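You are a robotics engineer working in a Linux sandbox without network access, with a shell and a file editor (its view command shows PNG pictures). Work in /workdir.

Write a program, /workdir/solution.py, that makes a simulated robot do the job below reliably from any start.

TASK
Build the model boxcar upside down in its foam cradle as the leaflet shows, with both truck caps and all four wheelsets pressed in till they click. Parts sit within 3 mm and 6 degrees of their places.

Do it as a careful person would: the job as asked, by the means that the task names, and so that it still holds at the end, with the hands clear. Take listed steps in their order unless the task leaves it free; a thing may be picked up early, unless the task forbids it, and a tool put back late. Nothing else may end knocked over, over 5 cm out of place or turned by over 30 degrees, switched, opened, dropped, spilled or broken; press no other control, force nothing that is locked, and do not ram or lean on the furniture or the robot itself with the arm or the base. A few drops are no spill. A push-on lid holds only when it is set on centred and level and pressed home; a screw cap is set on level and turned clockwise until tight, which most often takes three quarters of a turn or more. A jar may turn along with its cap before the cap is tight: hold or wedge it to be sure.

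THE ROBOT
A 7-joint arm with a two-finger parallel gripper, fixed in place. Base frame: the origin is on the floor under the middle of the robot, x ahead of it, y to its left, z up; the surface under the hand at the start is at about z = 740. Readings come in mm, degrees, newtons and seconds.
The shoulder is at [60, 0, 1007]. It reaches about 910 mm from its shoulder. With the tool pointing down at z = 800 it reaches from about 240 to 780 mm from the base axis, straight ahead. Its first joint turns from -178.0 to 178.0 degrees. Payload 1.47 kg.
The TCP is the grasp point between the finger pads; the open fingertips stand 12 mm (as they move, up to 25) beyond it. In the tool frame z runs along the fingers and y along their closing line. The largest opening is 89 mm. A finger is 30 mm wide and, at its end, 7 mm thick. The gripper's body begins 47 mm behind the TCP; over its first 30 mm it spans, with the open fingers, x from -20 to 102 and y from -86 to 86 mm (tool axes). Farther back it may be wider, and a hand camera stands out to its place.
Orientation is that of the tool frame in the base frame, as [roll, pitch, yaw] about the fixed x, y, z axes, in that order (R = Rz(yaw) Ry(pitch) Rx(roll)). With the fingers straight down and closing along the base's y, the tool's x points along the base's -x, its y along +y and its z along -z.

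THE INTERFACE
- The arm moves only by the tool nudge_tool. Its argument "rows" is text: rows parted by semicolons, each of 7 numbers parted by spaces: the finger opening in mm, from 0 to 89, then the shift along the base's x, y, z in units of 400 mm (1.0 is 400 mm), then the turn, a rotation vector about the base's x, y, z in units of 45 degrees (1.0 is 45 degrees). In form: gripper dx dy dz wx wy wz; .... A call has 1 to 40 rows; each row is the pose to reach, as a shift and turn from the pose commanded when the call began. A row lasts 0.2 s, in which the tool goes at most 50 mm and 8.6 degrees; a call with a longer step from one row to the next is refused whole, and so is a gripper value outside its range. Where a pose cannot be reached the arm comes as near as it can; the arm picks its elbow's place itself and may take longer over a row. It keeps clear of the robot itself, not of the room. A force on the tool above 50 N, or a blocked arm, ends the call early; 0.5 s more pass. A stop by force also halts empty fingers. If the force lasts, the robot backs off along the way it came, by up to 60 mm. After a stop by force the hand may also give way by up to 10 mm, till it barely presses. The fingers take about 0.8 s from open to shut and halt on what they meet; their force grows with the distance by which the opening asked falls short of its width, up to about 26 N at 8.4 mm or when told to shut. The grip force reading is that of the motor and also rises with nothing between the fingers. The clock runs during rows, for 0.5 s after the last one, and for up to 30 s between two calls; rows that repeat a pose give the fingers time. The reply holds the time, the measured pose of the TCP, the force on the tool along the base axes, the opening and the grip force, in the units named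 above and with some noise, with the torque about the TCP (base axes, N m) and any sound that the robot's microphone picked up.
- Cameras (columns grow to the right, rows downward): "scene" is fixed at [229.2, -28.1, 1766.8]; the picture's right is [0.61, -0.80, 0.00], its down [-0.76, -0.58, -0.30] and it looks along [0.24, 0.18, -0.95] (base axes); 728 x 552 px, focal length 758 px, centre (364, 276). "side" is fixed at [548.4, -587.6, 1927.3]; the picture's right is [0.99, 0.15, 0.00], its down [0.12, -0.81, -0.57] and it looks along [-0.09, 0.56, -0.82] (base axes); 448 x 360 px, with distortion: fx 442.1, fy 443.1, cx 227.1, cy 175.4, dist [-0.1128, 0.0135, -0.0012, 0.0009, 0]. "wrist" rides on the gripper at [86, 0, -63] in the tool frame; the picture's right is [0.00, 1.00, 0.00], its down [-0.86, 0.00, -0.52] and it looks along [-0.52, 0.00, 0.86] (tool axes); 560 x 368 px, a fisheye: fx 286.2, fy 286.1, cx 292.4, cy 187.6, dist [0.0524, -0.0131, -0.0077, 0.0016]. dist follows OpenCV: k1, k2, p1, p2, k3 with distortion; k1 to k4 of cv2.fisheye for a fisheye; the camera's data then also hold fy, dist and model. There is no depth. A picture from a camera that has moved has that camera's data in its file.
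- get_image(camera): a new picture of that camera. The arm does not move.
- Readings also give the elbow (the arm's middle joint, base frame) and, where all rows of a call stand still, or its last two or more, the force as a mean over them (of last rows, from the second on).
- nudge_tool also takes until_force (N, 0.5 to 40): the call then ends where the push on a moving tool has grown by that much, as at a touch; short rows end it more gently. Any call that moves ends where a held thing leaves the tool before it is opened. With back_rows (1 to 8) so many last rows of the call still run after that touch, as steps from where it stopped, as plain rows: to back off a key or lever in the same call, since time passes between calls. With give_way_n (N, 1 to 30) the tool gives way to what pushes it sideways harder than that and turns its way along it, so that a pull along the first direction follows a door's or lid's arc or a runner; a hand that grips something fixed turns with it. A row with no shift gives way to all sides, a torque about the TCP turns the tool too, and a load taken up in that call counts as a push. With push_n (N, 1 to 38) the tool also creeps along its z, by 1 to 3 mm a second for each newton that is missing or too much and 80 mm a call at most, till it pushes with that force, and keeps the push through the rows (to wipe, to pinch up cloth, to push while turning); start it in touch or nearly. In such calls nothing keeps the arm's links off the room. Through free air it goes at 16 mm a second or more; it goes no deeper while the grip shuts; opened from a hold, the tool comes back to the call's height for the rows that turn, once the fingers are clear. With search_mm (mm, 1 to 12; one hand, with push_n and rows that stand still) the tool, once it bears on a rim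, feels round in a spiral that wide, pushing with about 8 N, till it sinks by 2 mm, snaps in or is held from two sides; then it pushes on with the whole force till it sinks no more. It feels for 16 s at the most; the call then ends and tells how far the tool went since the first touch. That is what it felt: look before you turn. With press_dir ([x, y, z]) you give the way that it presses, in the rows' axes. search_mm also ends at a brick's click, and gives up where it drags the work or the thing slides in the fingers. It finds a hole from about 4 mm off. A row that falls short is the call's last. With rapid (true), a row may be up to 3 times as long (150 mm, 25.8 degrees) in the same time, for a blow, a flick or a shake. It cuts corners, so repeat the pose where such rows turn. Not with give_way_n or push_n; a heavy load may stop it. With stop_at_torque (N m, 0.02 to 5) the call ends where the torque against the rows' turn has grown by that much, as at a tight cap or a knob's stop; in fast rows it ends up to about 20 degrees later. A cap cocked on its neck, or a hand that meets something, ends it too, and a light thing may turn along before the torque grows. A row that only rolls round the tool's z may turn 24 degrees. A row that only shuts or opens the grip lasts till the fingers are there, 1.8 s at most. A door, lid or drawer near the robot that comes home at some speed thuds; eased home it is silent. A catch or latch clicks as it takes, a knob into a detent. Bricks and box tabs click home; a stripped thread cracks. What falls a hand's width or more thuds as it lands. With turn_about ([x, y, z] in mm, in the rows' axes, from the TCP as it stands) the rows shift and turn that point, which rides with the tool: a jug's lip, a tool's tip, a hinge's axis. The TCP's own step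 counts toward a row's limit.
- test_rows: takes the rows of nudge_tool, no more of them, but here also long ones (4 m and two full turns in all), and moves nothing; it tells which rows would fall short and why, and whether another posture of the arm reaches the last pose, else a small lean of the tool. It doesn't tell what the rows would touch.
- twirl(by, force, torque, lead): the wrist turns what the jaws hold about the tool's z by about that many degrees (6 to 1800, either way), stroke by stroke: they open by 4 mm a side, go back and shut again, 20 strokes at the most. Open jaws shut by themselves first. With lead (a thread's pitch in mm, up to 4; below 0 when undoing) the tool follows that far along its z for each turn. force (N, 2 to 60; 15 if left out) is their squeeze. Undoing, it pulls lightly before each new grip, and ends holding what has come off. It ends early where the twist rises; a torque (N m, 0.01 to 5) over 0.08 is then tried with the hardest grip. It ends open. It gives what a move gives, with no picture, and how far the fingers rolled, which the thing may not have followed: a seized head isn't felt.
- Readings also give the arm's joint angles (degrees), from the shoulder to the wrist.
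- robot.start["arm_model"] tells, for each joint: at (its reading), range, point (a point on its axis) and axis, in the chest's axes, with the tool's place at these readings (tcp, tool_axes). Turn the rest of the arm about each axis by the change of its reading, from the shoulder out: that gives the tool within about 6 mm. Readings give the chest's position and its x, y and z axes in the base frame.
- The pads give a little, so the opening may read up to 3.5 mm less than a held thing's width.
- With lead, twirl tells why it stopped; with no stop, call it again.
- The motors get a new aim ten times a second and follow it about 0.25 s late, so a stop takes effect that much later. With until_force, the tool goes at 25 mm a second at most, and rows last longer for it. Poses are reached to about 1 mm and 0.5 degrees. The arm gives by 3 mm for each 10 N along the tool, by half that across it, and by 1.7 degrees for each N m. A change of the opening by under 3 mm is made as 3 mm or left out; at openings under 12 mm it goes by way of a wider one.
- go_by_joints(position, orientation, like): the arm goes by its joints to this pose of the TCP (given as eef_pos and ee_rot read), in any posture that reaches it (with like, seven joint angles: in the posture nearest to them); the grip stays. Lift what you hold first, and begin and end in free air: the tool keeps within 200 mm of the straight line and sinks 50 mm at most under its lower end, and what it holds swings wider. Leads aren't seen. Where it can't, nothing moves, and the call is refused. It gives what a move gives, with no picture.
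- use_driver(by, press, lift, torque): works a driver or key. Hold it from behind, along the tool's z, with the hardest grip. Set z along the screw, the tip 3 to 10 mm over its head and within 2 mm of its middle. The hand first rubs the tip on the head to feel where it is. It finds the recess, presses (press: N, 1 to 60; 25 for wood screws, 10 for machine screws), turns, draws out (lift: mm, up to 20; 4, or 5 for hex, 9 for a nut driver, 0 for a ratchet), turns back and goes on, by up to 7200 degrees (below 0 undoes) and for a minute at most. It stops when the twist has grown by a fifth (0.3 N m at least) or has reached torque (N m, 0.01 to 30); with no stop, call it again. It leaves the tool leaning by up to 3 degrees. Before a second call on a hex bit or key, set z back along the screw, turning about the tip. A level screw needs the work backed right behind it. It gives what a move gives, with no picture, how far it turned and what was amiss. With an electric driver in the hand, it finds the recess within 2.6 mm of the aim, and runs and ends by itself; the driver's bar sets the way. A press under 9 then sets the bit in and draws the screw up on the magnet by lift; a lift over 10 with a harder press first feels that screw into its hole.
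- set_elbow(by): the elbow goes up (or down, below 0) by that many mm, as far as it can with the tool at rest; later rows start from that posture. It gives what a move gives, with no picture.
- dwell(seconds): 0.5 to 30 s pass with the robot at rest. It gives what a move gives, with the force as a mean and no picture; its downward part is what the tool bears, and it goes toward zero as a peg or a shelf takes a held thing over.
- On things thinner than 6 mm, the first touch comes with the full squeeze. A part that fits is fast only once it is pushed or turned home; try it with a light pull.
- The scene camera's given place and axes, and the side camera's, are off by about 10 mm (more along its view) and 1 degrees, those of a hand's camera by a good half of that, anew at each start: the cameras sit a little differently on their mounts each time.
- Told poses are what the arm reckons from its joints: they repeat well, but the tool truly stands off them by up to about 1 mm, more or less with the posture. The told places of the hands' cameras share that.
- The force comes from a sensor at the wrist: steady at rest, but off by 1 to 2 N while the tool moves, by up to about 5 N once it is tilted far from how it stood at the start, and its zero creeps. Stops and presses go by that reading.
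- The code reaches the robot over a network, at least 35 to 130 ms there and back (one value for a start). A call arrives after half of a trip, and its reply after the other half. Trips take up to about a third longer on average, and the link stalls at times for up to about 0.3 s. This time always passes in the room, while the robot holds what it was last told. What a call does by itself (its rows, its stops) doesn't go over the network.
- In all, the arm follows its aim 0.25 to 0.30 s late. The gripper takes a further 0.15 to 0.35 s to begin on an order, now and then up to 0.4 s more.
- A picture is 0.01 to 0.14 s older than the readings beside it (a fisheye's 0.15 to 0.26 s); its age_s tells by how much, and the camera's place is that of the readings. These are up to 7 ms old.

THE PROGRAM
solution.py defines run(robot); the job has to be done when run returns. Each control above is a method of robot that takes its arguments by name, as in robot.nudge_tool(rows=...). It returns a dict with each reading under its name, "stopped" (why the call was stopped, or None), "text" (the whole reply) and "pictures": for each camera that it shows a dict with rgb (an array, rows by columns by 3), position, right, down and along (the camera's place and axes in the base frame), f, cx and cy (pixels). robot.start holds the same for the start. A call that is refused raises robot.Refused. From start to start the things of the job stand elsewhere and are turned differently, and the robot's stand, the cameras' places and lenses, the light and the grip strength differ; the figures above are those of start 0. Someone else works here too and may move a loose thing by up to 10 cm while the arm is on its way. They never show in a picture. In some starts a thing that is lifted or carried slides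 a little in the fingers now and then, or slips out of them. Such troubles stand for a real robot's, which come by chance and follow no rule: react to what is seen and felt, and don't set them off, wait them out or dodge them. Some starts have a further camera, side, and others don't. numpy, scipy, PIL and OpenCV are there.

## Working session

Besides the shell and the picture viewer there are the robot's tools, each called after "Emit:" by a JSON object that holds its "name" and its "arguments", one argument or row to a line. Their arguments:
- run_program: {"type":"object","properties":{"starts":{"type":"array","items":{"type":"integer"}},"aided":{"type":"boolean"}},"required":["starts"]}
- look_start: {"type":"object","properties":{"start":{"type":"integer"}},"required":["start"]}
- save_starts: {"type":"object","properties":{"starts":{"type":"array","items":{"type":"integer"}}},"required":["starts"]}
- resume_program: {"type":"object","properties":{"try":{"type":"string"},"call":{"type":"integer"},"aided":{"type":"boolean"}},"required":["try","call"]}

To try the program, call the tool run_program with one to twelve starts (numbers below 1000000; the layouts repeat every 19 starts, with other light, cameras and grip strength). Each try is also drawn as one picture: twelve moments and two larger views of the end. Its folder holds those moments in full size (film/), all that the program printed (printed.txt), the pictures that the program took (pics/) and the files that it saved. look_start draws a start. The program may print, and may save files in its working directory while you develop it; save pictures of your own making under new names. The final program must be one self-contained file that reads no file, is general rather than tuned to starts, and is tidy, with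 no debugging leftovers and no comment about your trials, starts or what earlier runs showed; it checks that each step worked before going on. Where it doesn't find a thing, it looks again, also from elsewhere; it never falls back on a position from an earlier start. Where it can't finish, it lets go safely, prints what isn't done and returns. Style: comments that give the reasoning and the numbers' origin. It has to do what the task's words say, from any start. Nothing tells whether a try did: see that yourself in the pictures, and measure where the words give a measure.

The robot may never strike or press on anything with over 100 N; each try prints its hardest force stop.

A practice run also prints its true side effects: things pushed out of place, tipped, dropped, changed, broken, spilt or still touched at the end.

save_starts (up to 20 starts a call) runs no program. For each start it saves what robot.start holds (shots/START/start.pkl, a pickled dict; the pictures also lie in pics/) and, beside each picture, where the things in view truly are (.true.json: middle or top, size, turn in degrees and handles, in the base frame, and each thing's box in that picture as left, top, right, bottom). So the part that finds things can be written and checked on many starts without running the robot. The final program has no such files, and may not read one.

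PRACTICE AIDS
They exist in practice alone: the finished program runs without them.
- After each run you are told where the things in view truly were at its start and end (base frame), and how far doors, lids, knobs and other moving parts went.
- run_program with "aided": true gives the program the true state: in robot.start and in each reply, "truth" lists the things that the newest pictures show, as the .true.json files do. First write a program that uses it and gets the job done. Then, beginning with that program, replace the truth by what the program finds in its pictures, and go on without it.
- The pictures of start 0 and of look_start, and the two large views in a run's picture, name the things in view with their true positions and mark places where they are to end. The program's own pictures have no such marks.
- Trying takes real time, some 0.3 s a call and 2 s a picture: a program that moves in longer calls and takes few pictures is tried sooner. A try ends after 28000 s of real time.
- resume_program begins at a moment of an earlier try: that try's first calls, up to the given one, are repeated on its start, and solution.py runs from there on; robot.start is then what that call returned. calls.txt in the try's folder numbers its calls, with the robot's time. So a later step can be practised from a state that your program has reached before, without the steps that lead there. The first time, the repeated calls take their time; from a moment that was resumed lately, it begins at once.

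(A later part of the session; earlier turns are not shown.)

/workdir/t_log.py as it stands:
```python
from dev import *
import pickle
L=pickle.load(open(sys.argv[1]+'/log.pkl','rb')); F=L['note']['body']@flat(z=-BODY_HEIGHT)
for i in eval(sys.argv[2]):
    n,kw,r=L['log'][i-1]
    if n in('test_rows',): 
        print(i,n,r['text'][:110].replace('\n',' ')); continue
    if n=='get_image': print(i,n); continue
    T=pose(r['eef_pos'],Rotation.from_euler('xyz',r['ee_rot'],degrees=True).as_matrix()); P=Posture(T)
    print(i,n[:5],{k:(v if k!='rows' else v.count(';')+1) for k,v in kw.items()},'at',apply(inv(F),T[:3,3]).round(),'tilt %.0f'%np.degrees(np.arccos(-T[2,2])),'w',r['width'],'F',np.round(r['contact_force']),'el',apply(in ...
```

```bash
cd /workdir && cat src/k_build.py
```

```text
# ---------------------------------------------------------------- picking up and setting down

TOUCH = 2.0  # N; open fingers fold from about 3 N on their tips


class Picker:
    """Gets a part of the wanted kind into the hand, square and upright."""

    def __init__(self, pilot):
        self.pilot, self.arm, self.bench = pilot, pilot.arm, pilot.bench
        self.grasp, self.opening = None, None
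        self.last_seen = self.bench.frame[:3, 3]
        self.missing = False  # whether a part has left the hand and is yet to be found
        self.upset = set()    # the kinds of which a part may have been turned over
        self.puzzling = set()  # the kinds of which a part did not stand up to a close look

    def next_part(self, kind):
        """The loose part of this kind that is to be taken next, and its grasps."""
        for _ in range(8):
            if self.missing or not self.bench.loose(kind):
                search(self.pilot, kind, self.last_seen, kind in self.upset)
                self.missing = False
                if not self.bench.loose(kind):
                    break
            options = [(thing, ranked_grasps(thing, self.bench)) for thing in self.bench.loose(kind)]
            # One that lies askew may be in the way. Else it is the one that is surest and easiest.
            thing, grasps = min(options, key=lambda option: (not option[0].askew, (option[1][0][0] if option[1] else 250)
                                                             + 2000 * max(0, 0.5 - option[0].score)))
            self.last_seen = thing.middle()
            # From above, a part that is upside down looks much like one that isn't.
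            if thing.sure or thing.sure is None and (kind not in self.upset or len(kind.rolls) > 1):
                return thing, grasps
            self.bench.forget(thing)
            self.missing = not examine(self.pilot, kind, thing.middle(), thing.T) and thing.askew
        raise Trouble(f"no loose {kind.name} was found")

    def take(self, thing, grasps):
        """One step towards holding the part. Tells whether it is now held so that it can be fitted."""
        if not self.hover(thing, grasps):
            self.drag(thing)
        elif self.confirm(thing) and self.close_on(thing):
            if self.grasp.fits:
                return True
            self.set_down()
        return False

    def hover(self, thing, grasps):
        for _, self.grasp, self.opening in grasps:
            hover = self.grasp.tool(thing.T) @ flat(z=-HOVER)
            # Wide open, the fingers hide less.
            wide = not thing.askew and self.pilot.gap(Posture(hover), 89, self.bench.blocks()) > 10
            if self.pilot.travel(hover, 89 if wide else self.opening):
                return True
        return False

    def confirm(self, thing):
        """Has a close look at an upright part. Tells whether it still lies where it was last seen."""
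        if thing.askew:
            dbg('approach', thing.kind.name, self.grasp)
            return True
        view, before = self.arm.look(), thing.T
        notice(view, self.bench)
        T, agreement = settle(view, thing.kind, thing.T)
        dbg('approach', thing.kind.name, self.grasp, 'moved', untwist(inv(before) @ T), 'agree', round(agreement, 2), thing in self.bench.things)
        if agreement < 0.55 or thing not in self.bench.things:
            self.bench.forget(thing)
            if thing.kind in self.puzzling and not thing.sure:
                self.doubt(thing)
                self.bench.things.append(thing)
            self.puzzling.add(thing.kind)
            return False
        thing.T = T
        return norm((T - before)[:3, 3]) < 8

    def drag(self, thing):
        """Pulls a part that the jaws can't get round out to open ground."""
        arm, pilot = self.arm, self.pilot
        if not thing.askew and any(map(pilot.travel, itertools.islice(pilot.viewpoints(thing.middle(), 170), 4))):
            arm.jaws(89)
            if not self.confirm(thing):
                return
        for tool, shift in itertools.islice(drags(thing, self.bench), 6):
            if pilot.travel(shifted(tool, 12 * UP), 0):
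                if arm.feel(-18 * UP, TOUCH):
                    # By the arm's give, 1.5 mm further down it bears with about 5 N.
                    arm.go(shifted(arm.aim, -1.5 * UP))
                    arm.go(shifted(arm.aim, shift), 5, rest=0, until_force=15)
                dbg('drag', thing.kind.name, shift, arm.stopped, (arm.tool - tool)[:3, 3])
                self.moved(thing, shifted(thing.T, (arm.tool - tool)[:3, 3] * [1, 1, 0]))
                arm.rise(30, 8)
                return
        dbg('no way', thing.kind.name)
        self.bench.forget(thing)  # it may have been seen wrongly, so it is looked for afresh

    def close_on(self, thing):
        """Goes down round the part, shuts the jaws and lifts. Tells whether the part came along."""
        arm, grasp = self.arm, self.grasp
        if room_for(grasp.tool(thing.T), self.opening, self.bench.blocks(without=[thing])) < -0.5:
            return False
        # The tips must not be lower than planned at any opening on the way to the grip.
        longest = max(tip_length(width) for width in np.linspace(grasp.width, self.opening, 5))
        goal = grasp.tool(thing.T) @ flat(z=tip_length(grasp.width) - longest)
        way = goal[:3, 2]
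        arm.jaws(self.opening)
        arm.go(goal @ flat(z=-26), 10)
        # For a thin part the table is felt for, as the arm may be a millimetre off in height.
        touched = arm.feel(way * (30 if grasp.thin else 26), TOUCH, 1.5)
        short = (goal - arm.tool)[:3, 3] @ way
        dbg('down', touched, round(short, 2))
        if short < 2.5:
            if touched:
                arm.go(arm.aim @ flat(z=tip_length(self.opening) - longest - 0.7))
            arm.jaws(0)
            dbg('shut', arm.width, grasp.width)
            if grasp.width - 3.5 < arm.width < grasp.span + 2.5:
                self.pilot.held, self.pilot.in_hand = thing, grasp.in_hand
                arm.rise(30, 8)
                return self.holds()
            arm.jaws(self.opening)
        arm.go(goal @ flat(z=-HOVER), 10)
        self.doubt(thing)
        return False

    def doubt(self, thing):
        """The part was not as it seemed, and is to be examined before it is taken again."""
        self.upset.add(thing.kind)
        thing.sure = False

    def moved(self, thing, T):
        """Notes where a part has been put. One that was askew may have tipped any way."""
        thing.T = T
        self.last_seen = thing.middle()
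        if thing.askew:
            self.doubt(thing)

    def holds(self):
        """Whether the part is still between the fingers. If it isn't, it has to be looked for."""
        pilot = self.pilot
        if pilot.held and self.arm.width < max(1.5, self.grasp.width - 4):
            dbg('LOST', pilot.held.kind.name, apply(inv(self.bench.frame), self.arm.tool[:3, 3]))
            print('LOST', pilot.held.kind.name, len(self.arm.robot.log))
            self.lose(pilot.held, self.arm.tool[:3, 3])
            pilot.held = None
        return pilot.held is not None

    def lose(self, thing, place):
        self.doubt(thing)
        self.bench.forget(thing)
        self.last_seen, self.missing = place, True

    def spots(self):
        """Free spots well within reach for the held part, the nearest first: (tool, the part as it will lie)."""
        bench, grasp, thing = self.bench, self.grasp, self.pilot.held
        obstacles, aim = bench.blocks(without=[thing]), self.arm.aim
        points = bench.cells[::2, ::2].reshape(-1, 3)
        points = points[bench.over_table(points, 60) & (abs(norm((points - SHOULDER)[:, :2]) - 500) < 150)]
        points = points[np.argsort(norm(points - aim[:3, 3]))]
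        for spare, (release, lying) in itertools.product((30, 15), grasp.releases()):
            upright = lean_of(thing.kind.righted(lying)) < 10
            heading = swing_and_heading(aim)[1] - swing_and_heading(release)[1]
            # A part that will have to be turned further gets another heading each time.
            turns = sorted(range(-180, 180, 30), key=abs) if upright else RANDOM.permutation(range(0, 360, 30))
            tried = []
            for point, turn in itertools.product(points, turns):
                if len(tried) == 3:
                    break
                if any(norm(point - other) < 60 for other in tried):
                    continue
                tool, there = flat(*point, heading + turn) @ release, Thing(thing.kind, flat(*point, heading + turn) @ lying)
                # Turning a part over takes room for the leaning hand.
                if (clearance(there.blocks(), obstacles[1:], 99) > spare * (1 if upright else 2)
                        and abs(Posture(tool).wind) < 140 and room_for(tool, grasp.span + 12, obstacles) > 1):
                    there.T, there.askew = thing.kind.righted(there.T), not upright
                    if there.askew or any(cost < 12 for cost, _, _ in ranked_grasps(there, bench, 12, [thing])):
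                        tried.append(point)
                        yield tool, there

    def set_down(self):
        """Puts the held part on the table, where there is room for a square and upright grasp."""
        arm, pilot, thing = self.arm, self.pilot, self.pilot.held
        for tool, there in itertools.islice(self.spots(), 18):
            if pilot.travel(shifted(tool, 10 * UP)):
                hit = arm.feel(-(10 if thing.askew else 16) * UP, TOUCH)
                dbg('set down', apply(inv(self.bench.frame), tool[:3, 3]), 'lean', round(180 - lean_of(tool)), '->', round(lean_of(there.T)), hit, round((arm.tool - tool)[2, 3], 1), arm.width)
                if not self.holds():
                    return
                pilot.held = None
                arm.jaws(self.grasp.span + 12)
                arm.go(arm.aim @ flat(z=-HOVER), 10)
                return self.moved(thing, there.T)
            if not self.holds():
                return
        raise Trouble(f"there is no room to set the {thing.kind.name} down")


# ---------------------------------------------------------------- building

class Seat:
    """A part's place: on the body, or in the truck of another seat.

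    The lead is how far over its place the part first meets the post, the pins or the slots.
    The side is the end of the body over which the hand's camera stands while the part goes in.
    """

    def __init__(self, kind, local, lead, side, truck=None):
        self.kind, self.local, self.lead, self.side, self.truck = kind, local, lead, side, truck
        self.thing, self.clicked, self.refused = None, False, False

    def pose(self, bench):
        return (self.truck.thing.T if self.truck else bench.body) @ self.local

    def settle(self, seen, bench):
        """Notes how the part was seen to sit. Its hole leaves it half a millimetre of play at most."""
        off = (inv(self.pose(bench)) @ seen)[:3, 3]
        turn = wrap(yaw_of(seen) - yaw_of(self.pose(bench)), self.kind.period or 360)
        self.thing.T = self.pose(bench) @ flat(*off[:2] * 0.5 / max(0.5, norm(off[:2])), 0, turn)

    def takes(self, T, bench):
        """Whether a part at T lies in this seat. Heights are seen only to about 2 mm; a truck may have swivelled."""
        off = (T - self.pose(bench))[:3, 3]
        turn = 0 if self.kind in (CAP, TRUCK) else wrap(yaw_of(T) - yaw_of(self.pose(bench)), self.kind.period)
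        return norm(off * [1, 1, 0.7]) < 2.5 and lean_of(T) < 4 and abs(turn) < 6

    def fill(self, bench):
        self.thing = Thing(self.kind, self.pose(bench), fitted=True)
        bench.things.append(self.thing)

    def swivel(self, bench):
        return wrap(yaw_of(self.thing.T) - yaw_of(bench.body), 180)

    def __str__(self):
        end = "" if self.kind.count == 1 else " at the " + ("left" if self.side < 0 else "right") + " end"
        return self.kind.name + end


def leaflet_steps():
    """The seats in the leaflet's order."""
    def on_posts(kind, z):
        return [Seat(kind, flat(side * POST, 0, z, 90 - 90 * side), POST_HEIGHT - z, side) for side in SIDES]

    trucks = on_posts(TRUCK, PLATE + RING)
    return [Seat(WEIGHT, flat(), 6, -1), Seat(UNDERFRAME, flat(), POST_HEIGHT, -1),
            *on_posts(COUPLER, PLATE), *trucks, *on_posts(CAP, PLATE + RING + BOLSTER),
            *(Seat(WHEELSET, flat(end * SLOT, 0, AXLE), 6.5, truck.side, truck) for truck in trucks for end in SIDES)]


# How far a part may rest over its place when it is let go. A cap goes its last 1.2 mm only as it
# clicks. With a wheelset, the fingertips meet the side frames 1.7 mm before the pins are down.
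SHORTFALL = {CAP: 1.2, WHEELSET: 1.7}


class Builder:
    def __init__(self, pilot):
        self.pilot, self.arm, self.bench = pilot, pilot.arm, pilot.bench
        self.picker, self.seats = Picker(pilot), leaflet_steps()

    def build(self):
        for seat in self.seats:
            self.fit_part(seat)
            snap(self.pilot)
        for seat in self.seats:
            if seat.kind is TRUCK:
                self.square(seat)

    def fit_part(self, seat):
        """Works on one seat till its part is seen in it, and has clicked if it is one that does."""
        picker, bench = self.picker, self.bench
        for _ in range(24):
            if seat.truck and abs(seat.truck.swivel(bench)) > 8:
                self.square(seat.truck)
            thing, grasps = picker.next_part(seat.kind)
            if seat.takes(thing.T, bench) and not seat.refused:
                dbg('adopt', seat)
                bench.forget(thing)  # it has fallen right into its place
                seat.fill(bench)
                seat.settle(thing.T, bench)
                self.arm.heard.clear()
            elif picker.take(thing, grasps):
                seat.refused = False
                self.put_in(seat)
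                if seat.thing and not self.check(seat) and seat.kind not in SHORTFALL:
                    self.give_up(seat)
            # A part that has to click is felt for even where the picture leaves it in doubt.
            if seat.thing and (seat.kind not in SHORTFALL or any(self.click_home(seat) for _ in range(2))):
                return
            if seat.thing:
                seat.refused = True
                self.give_up(seat)
        raise Trouble(f"the {seat} would not go home")

    def give_up(self, seat):
        """The part is not home after all. It has to be found and taken again."""
        dbg('give up', seat)
        self.picker.lose(seat.thing, seat.thing.middle())
        thing, seat.thing = seat.thing, None
        self.picker.missing = not examine(self.pilot, seat.kind, thing.middle(), thing.T)

    def unfinished(self):
        return [str(seat) for seat in self.seats if not seat.thing or (seat.kind in SHORTFALL and not seat.clicked)]

    # ---- measuring

    def fit_scene(self, view, side, extra, without=None):
        """Fits the model so far and one more sighting to a picture, each thing hiding the others."""
        bench = self.bench
        view.slack = Guess(np.eye(4), [0.7, 0.7, 0.15, 0.05, 0.05, 0.15])
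        body = Sighting(view, BODY, Guess(bench.body, [1e-3] * 6))
        parts = {seat: Sighting(view, seat.kind.shape, Guess(seat.thing.T, [0.3, 0.3, 0.05, 0.05, 0.05, 0.3]))
                 for seat in self.seats if seat.thing and seat.kind is not WEIGHT and seat is not without}
        everything = [body, *parts.values(), *extra]
        for sighting in everything:
            sighting.screens = [other for other in everything if other is not sighting]
        # A truck swivels freely on its post, and takes its wheelsets along.
        trucks = [seat for seat in parts if seat.kind is TRUCK and seat.side == side]
        for truck in trucks:
            T = flat(*truck.pose(bench)[:3, 3], yaw_of(truck.thing.T))
            parts[truck].guess = Guess(T, [0.1, 0.1, 0.05, 0.05, 0.05, 3])
            parts[truck].swivel(90)
            for seat in parts:
                if seat.truck is truck:
                    parts[seat].guess = Guess(parts[truck].guess.T @ seat.local, [0.5, 0.5, 0.5, 1, 0.05, 2])
        fit(everything, [view.slack] + [sighting.guess for sighting in everything], (4, 3, 2, 1.5, 1.5))
        for truck in trucks:
            if parts[truck].agreement() > 0.5:
                truck.settle(parts[truck].guess.T, bench)
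                for seat in parts:
                    if seat.truck is truck:
                        seat.thing.T = seat.pose(bench)
        NOTE.setdefault('fits', []).append((len(self.arm.robot.log), view.slack.T, [(s.guess.T, t.kind.name) for t, s in parts.items()], extra[0].guess.T if extra else None, extra and [k.name for k in KINDS if k.shape is extra[0].shape][0], extra and extra[0].held))
        self.dev = 'slack %s body %.2f truck %s' % (untwist(view.slack.T)[[0, 1, 2, 5]], body.agreement(), [(round(wrap(yaw_of(t.thing.T) - yaw_of(bench.body), 180), 1), round(parts[t].agreement(), 2)) for t in trucks])

    def measure(self, seat):
        """Fits the held part and the model in one picture: the tool's pose as the model sees it."""
        view = self.arm.look()
        held = fit_in_hand(view, seat.kind, self.picker.grasp.in_hand)
        self.fit_scene(view, seat.side, [held])
        dbg('measure', self.dev, 'hand', untwist(inv(self.picker.grasp.in_hand) @ held.guess.T), round(held.agreement(), 2))
        self.pilot.in_hand = held.guess.T
        return view.tool @ view.slack.T

    # ---- putting a part in

    def tool_at(self, seat):
        """The tool's pose that has the held part in its seat, with the camera beyond the body's end."""
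        T, in_hand = seat.pose(self.bench), self.pilot.in_hand
        heading = yaw_of(self.bench.body) + 90 - 90 * seat.side
        if seat.kind is CAP:
            return flat(*T[:3, 3], heading - yaw_of(inv(in_hand))) @ inv(in_hand)
        tools = [T @ flat(yaw=yaw) @ inv(in_hand) for yaw in range(0, 360, seat.kind.period)]
        return min(tools, key=lambda tool: abs(wrap(yaw_of(tool) - heading)))

    def line_up(self, seat):
        """Brings the part to 3 mm over where it may first touch. Returns the way from there into the seat."""
        arm, lags = self.arm, []
        for attempt in range(4):
            arm.follow([arm.aim] * 2)
            if not self.picker.holds():
                return None
            seen = self.measure(seat)
            if seat.truck and abs(seat.truck.swivel(self.bench)) > 15:
                return None  # the truck has to be turned back first
            # In the arm's own reckoning; it settles a few tenths of a millimetre off its aim.
            home = arm.tool @ inv(seen) @ self.tool_at(seat)
            lags.append(untwist(inv(arm.aim) @ arm.tool))
            goal = shifted(home, (seat.lead + 3) * UP) @ twist(-np.mean(lags, axis=0))
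            off = untwist(inv(arm.tool) @ home)
            dbg('off', off)
            reach = max(seat.kind.high[0], 20)
            if attempt and np.hypot(off[0], abs(off[1]) + reach * np.radians(abs(off[5]))) < 0.6:
                break
            # Steps of under half a millimetre are not followed, so each correction comes from above.
            arm.follow([shifted(goal, k * UP) for k in (3, 3, 1.5, 0)])
        return home

    def put_in(self, seat):
        """Carries the held part to its seat and lowers it in. One that won't go in is put back on the table."""
        arm, pilot, picker = self.arm, self.pilot, self.picker
        arm.heard.clear()
        # It comes in high, as the part may have slid down in the jaws by all of the grip's depth.
        arrived = pilot.travel(shifted(self.tool_at(seat), (seat.lead + 15) * UP))
        for attempt in range(4 if arrived else 0):
            home = self.line_up(seat)
            if home is None:
                break
            # A coupler that lands on the post would soon swing in the jaws.
            arm.feel((home - arm.tool)[2, 3] * UP - 3 * UP, TOUCH if seat.kind is COUPLER else 4)
            short = (arm.tool - home)[2, 3] - SHORTFALL.get(seat.kind, 0)
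            dbg('sunk', seat, round(short, 2))
            # Once it is well on the post, a part finds the rest of its way by itself.
            allowed = max(2.2, seat.lead / 2 - 1)
            if short > allowed and attempt and seat.kind not in (WHEELSET, COUPLER) and picker.holds():
                arm.push(8, search_mm=2.5)
                short = (arm.tool - home)[2, 3] - SHORTFALL.get(seat.kind, 0)
                dbg('search', round(short, 2))
                arm.aim = arm.tool
            if not picker.holds():
                return
            if short < allowed:
                self.bench.forget(pilot.held)
                pilot.held = None
                seat.fill(self.bench)
                arm.jaws(picker.grasp.width + 8)
                arm.rise(25, 6)
                return
            arm.go(shifted(arm.aim, ((home - arm.tool)[2, 3] + seat.lead + 6) * UP), 4)
        if picker.holds():
            picker.doubt(pilot.held)
            picker.set_down()

    def over(self, T, side, height):
        """The upright tool over this place of the model, with the camera beyond that end."""
        heading = yaw_of(self.bench.body) + 90 - 90 * side
        return pose(T[:3, 3] + height * UP, downward(heading + wrap(yaw_of(T) - heading, 180)))

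    def check(self, seat):
        """Looks whether the part that has just been let go lies in its seat."""
        T, kind = seat.pose(self.bench), seat.kind
        where = self.over(T @ flat(40), -seat.side, 65) if kind is COUPLER else self.over(T, seat.side, 65)
        if not self.pilot.travel(where, 70):
            return False
        part = Sighting(self.arm.look(), kind.shape, Guess(T, [0.5, 0.5, 1.5, 1, 0.1 if kind is WHEELSET else 1, 3]))
        if kind is TRUCK:
            part.swivel(90)
        self.fit_scene(part.view, seat.side, [part], without=seat)
        dbg('check', seat, self.dev, untwist(inv(seat.pose(self.bench)) @ part.guess.T), round(part.agreement(), 2))
        seen = part.agreement() > 0.5 and seat.takes(part.guess.T, self.bench)
        seat.settle(part.guess.T if seen else seat.pose(self.bench), self.bench)
        return seen

    # ---- pressing

    def click_home(self, seat):
        """Presses with the shut fingers, which are rigid, harder step by step and no more than to the click."""
        arm, T = self.arm, seat.pose(self.bench)
        if seat.kind is CAP:
            T, top = flat(*T[:3, 3], yaw_of(self.bench.body)), CAP.high[2]
        else:
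            # The 30 mm fingertips lie across the axle, moved out from the cap by 7 mm to clear it.
            T, top = T @ flat(7 * np.sign(seat.local[0, 3])), 2.25
        home = self.over(T, seat.side, top + tip_length(0))
        if not (self.pilot.travel(shifted(home, 14 * UP), 0) and arm.feel(-18 * UP, TOUCH)):
            return False
        short = (arm.tool - home)[2, 3]
        # A cap clicks at 8 to 11 N and a wheelset at 14 to 16 N. One that stands as low as it does when
        # it is home (0.3 and -2.1 mm, by touch) has clicked unheard, and is only made sure of.
        seat.clicked = abs(short - (0.3 if seat.kind is CAP else -2.1)) < 0.6
        for force in np.arange(8, 18 if seat.clicked else 28, 1.5) if abs(short) < 3.5 else ():
            arm.push(force)
            if {"snap", "click"} & set(arm.heard):
                seat.clicked = True
                break
        dbg('press', seat, round(short, 1), force if abs(short) < 3.5 else None, arm.heard, round((arm.tool - home)[2, 3], 1))
        arm.ease_off(32)
        if "pop" in arm.heard and seat.truck:
            # From about 20 N on an axle, the truck levers its cap off.
            cap = next(other for other in self.seats if other.kind is CAP and other.side == seat.side)
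            cap.clicked = False
            arm.heard.clear()
            if not self.click_home(cap):
                raise Trouble(f"the {cap} came off")
        return seat.clicked

    def square(self, seat):
        """Turns a truck back in line with the body, with the jaws on its side frames."""
        arm, bench = self.arm, self.bench
        for _ in range(4):
            if not self.pilot.travel(self.over(seat.pose(bench), seat.side, 65), 70):
                break
            self.fit_scene(arm.look(), seat.side, [])
            dbg('final', self.dev)
            if abs(seat.swivel(bench)) < 2:
                return
            # The pads do the last 12 degrees as they close, and the wrist the rest.
            goal = self.over(seat.pose(bench), seat.side, 7 + tip_length(48))
            turn = seat.swivel(bench) - np.clip(seat.swivel(bench), -12, 12)
            start = pose(goal[:3, 3], spin("z", turn) @ goal[:3, :3])
            if self.pilot.travel(shifted(start, 22 * UP)):
                arm.feel(-22 * UP, TOUCH, 2)
                if (arm.tool - goal)[2, 3] < 4:
                    arm.jaws(44)
                    arm.go(pose(arm.aim[:3, 3], goal[:3, :3]), rest=2)
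                    dbg('square', turn, arm.width)
                    arm.jaws(70)
                arm.rise(30, 8)
        if abs(seat.swivel(bench)) > 5:
            raise Trouble(f"the {seat} stands askew")
```

```bash
cd /workdir && awk '$1>=520 && $1<=670' runs/023_start214/dev.txt | cut -c1-170; python t_log.py runs/023_start214 "range(634,654)" | cut -c1-260; cat runs/023_start214/printed.txt | cut -c1-200
```

```text
520 examine truck frame [80.  0. 79.] -> [79.  1. 80.] askew 0 [0.46, -0.01] 0.84
520 adopt truck frame at the right end
523 approach truck cap w14 turn 135 tilt 0 slide 0 skew 0 moved [ 0.76 -1.1  -0.04 -0.   -0.    7.52] agree 0.76 True
526 down False 0.61
527 shut 13.5 14
533 LOST truck cap [-221.66  -87.62  160.66]
537 search truck cap [-222.35  -88.39] []
540 search truck cap [-330.63  -44.7 ] []
543 search truck cap [-60.3  -60.08] []
546 search truck cap [-0.51 45.64] []
549 search truck cap [359.72 -43.83] []
552 search truck cap [-222.11  -87.84] []
555 search truck cap [-255.57   46.  ] []
559 search truck cap [ -30.67 -164.17] []
562 search truck cap [-315.91 -194.22] []
565 search truck cap [-241.57  114.26] []
568 search truck cap [-15.65 -44.22] []
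571 search truck cap [-30.73  45.75] []
574 search truck cap [ 193.89 -119.33] []
577 search truck cap [210.03  15.41] []
580 search truck cap [-222.17  -88.12] []
583 search truck cap [-194.54    0.74] []
586 search truck cap [-360.84 -149.25] []
590 search truck cap [ -60.87 -134.68] []
593 search truck cap [-300.67  135.7 ] []
596 search truck cap [-195.44 -194.1 ] []
599 search truck cap [104.11 -89.15] []
603 search truck cap [-343.55  -18.55] []
606 search truck cap [ 239.91 -164.23] []
615 examine truck cap [-339. -135.    5.] -> [-339. -136.    7.] askew 2 [0.56, 0.52] 0.81
618 approach truck cap pinch w14 tilt 0 incline -0 cost 1 rel 0
621 down False -0.09
622 shut 14.1 13.881018897860258
626 set down [-321.93 -113.61   26.31] lean 0 -> 0 True 0.8 14.1
638 examine truck cap [-330. -119.    5.] -> [-330. -119.    6.] flat 0 [0.4, 0.39] 0.72
642 approach truck cap w14 turn 300 tilt 0 slide 0 skew 0 moved [  0.17   0.72  -0.42   0.    -0.   166.91] agree 0.81 True
645 down True 40.13
663 examine truck cap [-330. -120.    5.] -> [-330. -119.    7.] askew 1 [0.6, 0.55] 0.85
666 approach truck cap pinch w14 tilt 0 incline -0 cost 1 rel 0
669 down False -0.96
670 shut 14.1 13.926277015019195
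634 nudge {'rows': 20} at [-258. -167.   75.] tilt 20 w 88.5 F [-1. -0. -0.] el [  15. -421.  549.] J [55, 9, -5, 139, -37, 23, 79]  
635 get_image
636 test_rows every row is in reach
637 nudge {'rows': 16} at [-291.  -63.   93.] tilt 15 w 88.5 F [-1. -1. -1.] el [  13. -350.  523.] J [25, 21, 17, 120, -9, 25, -46]  
638 get_image
639 test_rows every row is in reach
640 nudge {'rows': 3} at [-291.  -63.   93.] tilt 15 w 26.1 F [-1. -0. -0.] el [  13. -351.  523.] J [25, 21, 17, 120, -9, 25, -46]  
641 nudge {'rows': 22} at [-330. -119.   73.] tilt 0 w 26.1 F [-0. -0. -0.] el [ -36. -352.  504.] J [43, 27, 7, 108, -5, 46, 21]  
642 get_image
643 nudge {'rows': 3} at [-330. -119.   74.] tilt 0 w 26.1 F [-0.  0. -1.] el [ -36. -352.  504.] J [43, 27, 7, 108, -5, 46, 21]  
644 nudge {'rows': 25} at [-337.  -99.   70.] tilt 4 w 26.1 F [0. 1. 1.] el [ -29. -310.  480.] J [30, 35, 22, 98, -16, 54, -60] stopped in row 15: the force on the tool passed its limit at 64 N (the readings are from a 
645 nudge {'rows': 18, 'until_force': 2.0} at [-338. -101.   68.] tilt 3 w 26.1 F [-0.  0. -1.] el [ -28. -311.  481.] J [29, 34, 23, 99, -17, 53, -61] stopped in row 1: the force on the tool changed by as much as was asked; the commanded pos 
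646 nudge {'rows': 13} at [-343.  -91.   72.] tilt 5 w 26.1 F [ 0.  1. -1.] el [ -35. -302.  469.] J [30, 38, 23, 92, -18, 59, -67] stopped in row 4: the force on the tool passed its limit at 66 N (the readings are from af 
647 set_e {'by': 100} at [-343.  -91.   71.] tilt 5 w 26.1 F [ 1.  2. -1.] el [ -53. -325.  476.] J [40, 35, 10, 94, -9, 56, -74]  
648 test_rows every row is in reach
649 nudge {'rows': 12} at [-330. -102.   77.] tilt 9 w 26.1 F [-3. -2.  2.] el [ -57. -332.  479.] J [43, 35, 8, 93, -10, 61, -63] stopped in row 5: the force on the tool passed its limit at 71 N (the readings are from af 
650 test_rows every row is in reach
651 nudge {'rows': 18} at [-306. -103.   76.] tilt 8 w 26.1 F [ 6. -4. -4.] el [ -39. -339.  494.] J [40, 30, 8, 101, -9, 57, -65] stopped in row 4: the force on the tool passed its limit at 50 N (the readings are from af 
652 test_rows every row is in reach
653 nudge {'rows': 16} at [-308. -111.  109.] tilt 15 w 26.1 F [-1. -0. -1.] el [  16. -379.  537.] J [30, 15, 17, 125, -10, 25, -101]  
LOST coupler 245
UPSET truck frame 180
LOST truck frame 351
LOST truck frame 383
LOST truck cap 533
LOST truck cap 700
Stopped: no loose truck cap was found.
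Not done: truck cap at the right end, wheelset at the left end, wheelset at the left end, wheelset at the right end, wheelset at the right end.
cpu 452 calls 1046 pics 220
```

```bash
cd /workdir && awk '$1>=290 && $1<=345' runs/023_start203/dev.txt | cut -c1-170; python t_log.py runs/023_start203 "range(314,328)" | cut -c1-260; cat runs/023_start203/printed.txt | cut -c1-200; cat src/j_survey.py
```

```text
291 measure slack [ 1.07  0.25  0.19 -0.11] body 0.92 truck [] hand [ 0.45  0.52  0.7  -0.07 -0.41 -0.33] 0.83
291 off [-0.69 -0.93 27.76  0.24 -0.25 -0.11]
294 measure slack [ 0.79  0.41  0.09 -0.11] body 0.84 truck [] hand [ 0.44  0.53  0.69  0.12 -0.39 -0.47] 0.81
294 off [ 0.35  0.62 14.55 -0.45  0.02 -0.25]
297 measure slack [ 0.82  0.09  0.08 -0.14] body 0.86 truck [] hand [ 0.46  0.55  0.71  0.16 -0.39 -0.46] 0.85
297 off [-0.02 -0.23 14.54 -0.03 -0.22 -0.23]
298 sunk truck frame at the right end 0.04
304 check truck frame at the right end slack [ 0.84  0.26  0.08 -0.1 ] body 0.93 truck [] [ 0.07 -0.08  0.19 -0.1  -0.63 -0.06] 0.84
308 approach truck cap w14 turn 120 tilt 0 slide 0 skew 0 moved [  0.67  -0.86  -0.03  -0.    -0.   -13.86] agree 0.78 True
311 down False -0.01
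312 shut 13.7 14
328 LOST truck cap [-164.51 -139.25   60.36]
332 search truck cap [-166.02 -141.48] [0.91]
342 examine truck cap [-151. -138.    5.] -> [-150. -138.    6.] flat 0 [0.63, 0.62] 0.82
314 test_rows every row is in reach
315 nudge {'rows': 5} at [-151. -119.   88.] tilt 0 w 13.7 F [ 0. -0. -0.] el [   0. -433.  556.] J [72, 4, -1, 138, 0, 38, 10]  
316 test_rows every row is in reach
317 nudge {'rows': 11} at [-150. -132.   90.] tilt 0 w 13.7 F [ 0.  0. -0.] el [   5. -443.  559.] J [69, 2, 2, 140, -1, 38, -48]  
318 nudge {'rows': 9} at [-150. -139.   90.] tilt 0 w 28.1 F [ 0.  0. -0.] el [   7. -450.  560.] J [68, 0, 4, 142, -1, 37, -88]  
319 nudge {'rows': 3} at [-150. -140.  116.] tilt 0 w 28.1 F [ 0.  0. -0.] el [  15. -466.  562.] J [68, -3, 4, 141, 0, 42, -88]  
320 nudge {'rows': 3} at [-150. -140.  115.] tilt 0 w 0.0 F [0. 0. 0.] el [  15. -466.  562.] J [68, -3, 4, 141, 0, 42, -88]  
321 test_rows every row is in reach
322 nudge {'rows': 30} at [-155. -117.   70.] tilt 53 w 3.9 F [-1. -0. -2.] el [ -10. -294.  480.] J [58, 34, -6, 105, 36, 87, -156] stopped in row 29: the force on the tool passed its limit at 62 N (the readings are from a 
323 test_rows every row is in reach
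324 nudge {'rows': 36} at [-150. -117.   47.] tilt 65 w 0.0 F [-1.  0. -0.] el [-116. -430.  517.] J [117, 23, -20, 140, -81, 58, 159]  
325 nudge {'rows': 1} at [-150. -117.   47.] tilt 65 w 0.0 F [-1.  0. -0.] el [-116. -430.  517.] J [117, 23, -20, 140, -81, 58, 159]  
326 nudge {'rows': 3} at [-150. -117.   47.] tilt 65 w 14.0 F [-1.  0. -0.] el [-116. -430.  517.] J [117, 23, -20, 140, -81, 58, 159]  
327 nudge {'rows': 3} at [-165. -139.   60.] tilt 64 w 14.0 F [-1. -0. -1.] el [-105. -441.  525.] J [119, 20, -17, 141, -77, 61, 157]  
LOST underframe 89
UPSET truck cap 90
LOST truck cap 328
LOST truck cap 421
LOST wheelset 528
LOST wheelset 976
Stopped: the wheelset at the right end would not go home.
Not done: wheelset at the right end.
cpu 3208 calls 3053 pics 860
# ---------------------------------------------------------------- getting to know the bench

TABLE_HEIGHT = 740.0  # as told; the body is then touched to get its true height


def first_glance(pictures):
    """The body's rough pose from the pictures of cameras that have not been calibrated."""
    views = [View(picture, told_pose(picture), Guess(np.eye(4), np.ones(6))) for picture in pictures]
    return red_oblong(views, TABLE_HEIGHT + BODY_HEIGHT)


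def locate_body(arm):
    """Finds the body, and with it the true mount of the hand's camera: (pilot, views, body in each)."""
    body, _ = first_glance(arm.robot.start["pictures"].values())
    pilot, views, found = Pilot(arm, Bench(body)), [], []
    bench = pilot.bench
    pilot.leave_shelving()
    # Views from opposite sides tell an offset of the camera from an offset of the body.
    for distance, turn in ((260, 90), (190, 0), (190, 180), (260, 0), (260, 180)):
        view = pilot.look_at(bench.body[:3, 3], distance, yaw_of(bench.body) + turn)
        seen = body_in(view, bench.body) if view else None
        if seen is not None:
            if not found:
                bench.set_body(flat(*seen[:2, 3], bench.body[2, 3], yaw_of(seen)))
            found.append((view, inv(view.camera()) @ seen))
        if len(found) == 3:
            break
    else:
        raise Trouble("the boxcar's body was not found")
    bench.set_body(calibrate(found, arm.mount, bench.body)[0])
    above = bench.body @ pose((0, 0, tip_length(0) + 12), downward(180))
    if not (pilot.travel(above, 0) and arm.feel(-22 * UP, TOUCH)):
        raise Trouble("the body could not be touched")
    touched = flat(*bench.body[:2, 3], arm.tool[2, 3] - tip_length(0), yaw_of(bench.body))
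    arm.rise(30)
    arm.jaws(89)
    bench.set_body(calibrate(found, arm.mount, touched)[0])
    return pilot, found


def survey(pilot, found):
    """Looks over the whole table. The far views of the body also fix its heading better."""
    bench, views = pilot.bench, []
    # Six views from 270 mm cover the table; the first and the last take in the leaflet's corners.
    for x, y in ((-290, 80), (-280, -110), (-90, -120), (110, -120), (310, -110), (320, 80)):
        views.append(pilot.look_at(apply(bench.frame, (x, y, 0)), 270))
    views = [view for view in views if view]
    found = found + [(view, inv(view.camera()) @ bench.body) for view in views]
    bench.set_body(calibrate(found, pilot.arm.mount, bench.body)[0])
    views = [view for view, _ in found]
    for x, y, distance in ((-250, 40, 330), (250, 40, 330), (-200, 20, 230), (200, 20, 230)):
        leaflet, sure = find_leaflet(views, bench)
        if sure:
            break
        view = pilot.look_at(apply(bench.frame, (x, y, 0)), distance)
        views += [view] if view else []
    bench.leaflet = leaflet
    for view in views[3:]:
        notice(view, bench)


def sweep(pilot, near, distance):
    """Pictures of the table where it is marked as unseen, from near this point outwards."""
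    bench = pilot.bench
    free = ~hidden(bench.cells + UP, bench.frame[:3, 3] + 1e5 * UP, bench.fixed_blocks())
    point = near
    for _ in range(14):
        bench.unseen[norm(bench.cells - point) < 40] = 0
        view = pilot.look_at(point, distance)
        if view:
            yield view
        unseen = cv2.GaussianBlur(bench.unseen * free, (0, 0), 3) * bench.unseen * free
        if unseen.max() < 0.05:
            return
        point = bench.cells.reshape(-1, 3)[(unseen * np.exp(-norm(bench.cells - near) / 80)).argmax()]


def search(pilot, kind, near, fallen):
    """Looks near a point, then everywhere again from other heights, till it has found one more such part.

    A part that has fallen may lie any way up, so whatever has its colour is examined from several sides.
    """
    bench, known = pilot.bench, pilot.bench.loose(kind)
    near = near * [1, 1, 0] + bench.level * UP
    bench.unseen[norm(bench.cells - near) < 170] = 1
    for distance in (250, 230, 180):
        tried = []
        for view in sweep(pilot, near, distance):
            plan = notice(view, bench)
            new = [thing for thing in bench.loose(kind) if thing not in known and thing.score > 0.4]
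            dbg('search', kind.name, apply(inv(bench.frame), view.camera()[:3, 3])[:2], [round(t.score, 2) for t in new])
            if new:
                return True
            leads = [point for strength, point in hints(kind, plan, bench) if fallen and strength > 0.2]
            for point in sorted(leads, key=lambda point: norm((point - near)[:2]))[:2]:
                # A part comes to rest within some 120 mm of where it fell, unless it rolls.
                if norm((point - near)[:2]) < (150 if distance == 250 else 900) and all(norm(point - p) > 35 for p in tried):
                    tried.append(point)
                    if examine(pilot, kind, point):
                        return True
        bench.unseen[:], fallen = 1, True
    return False
```

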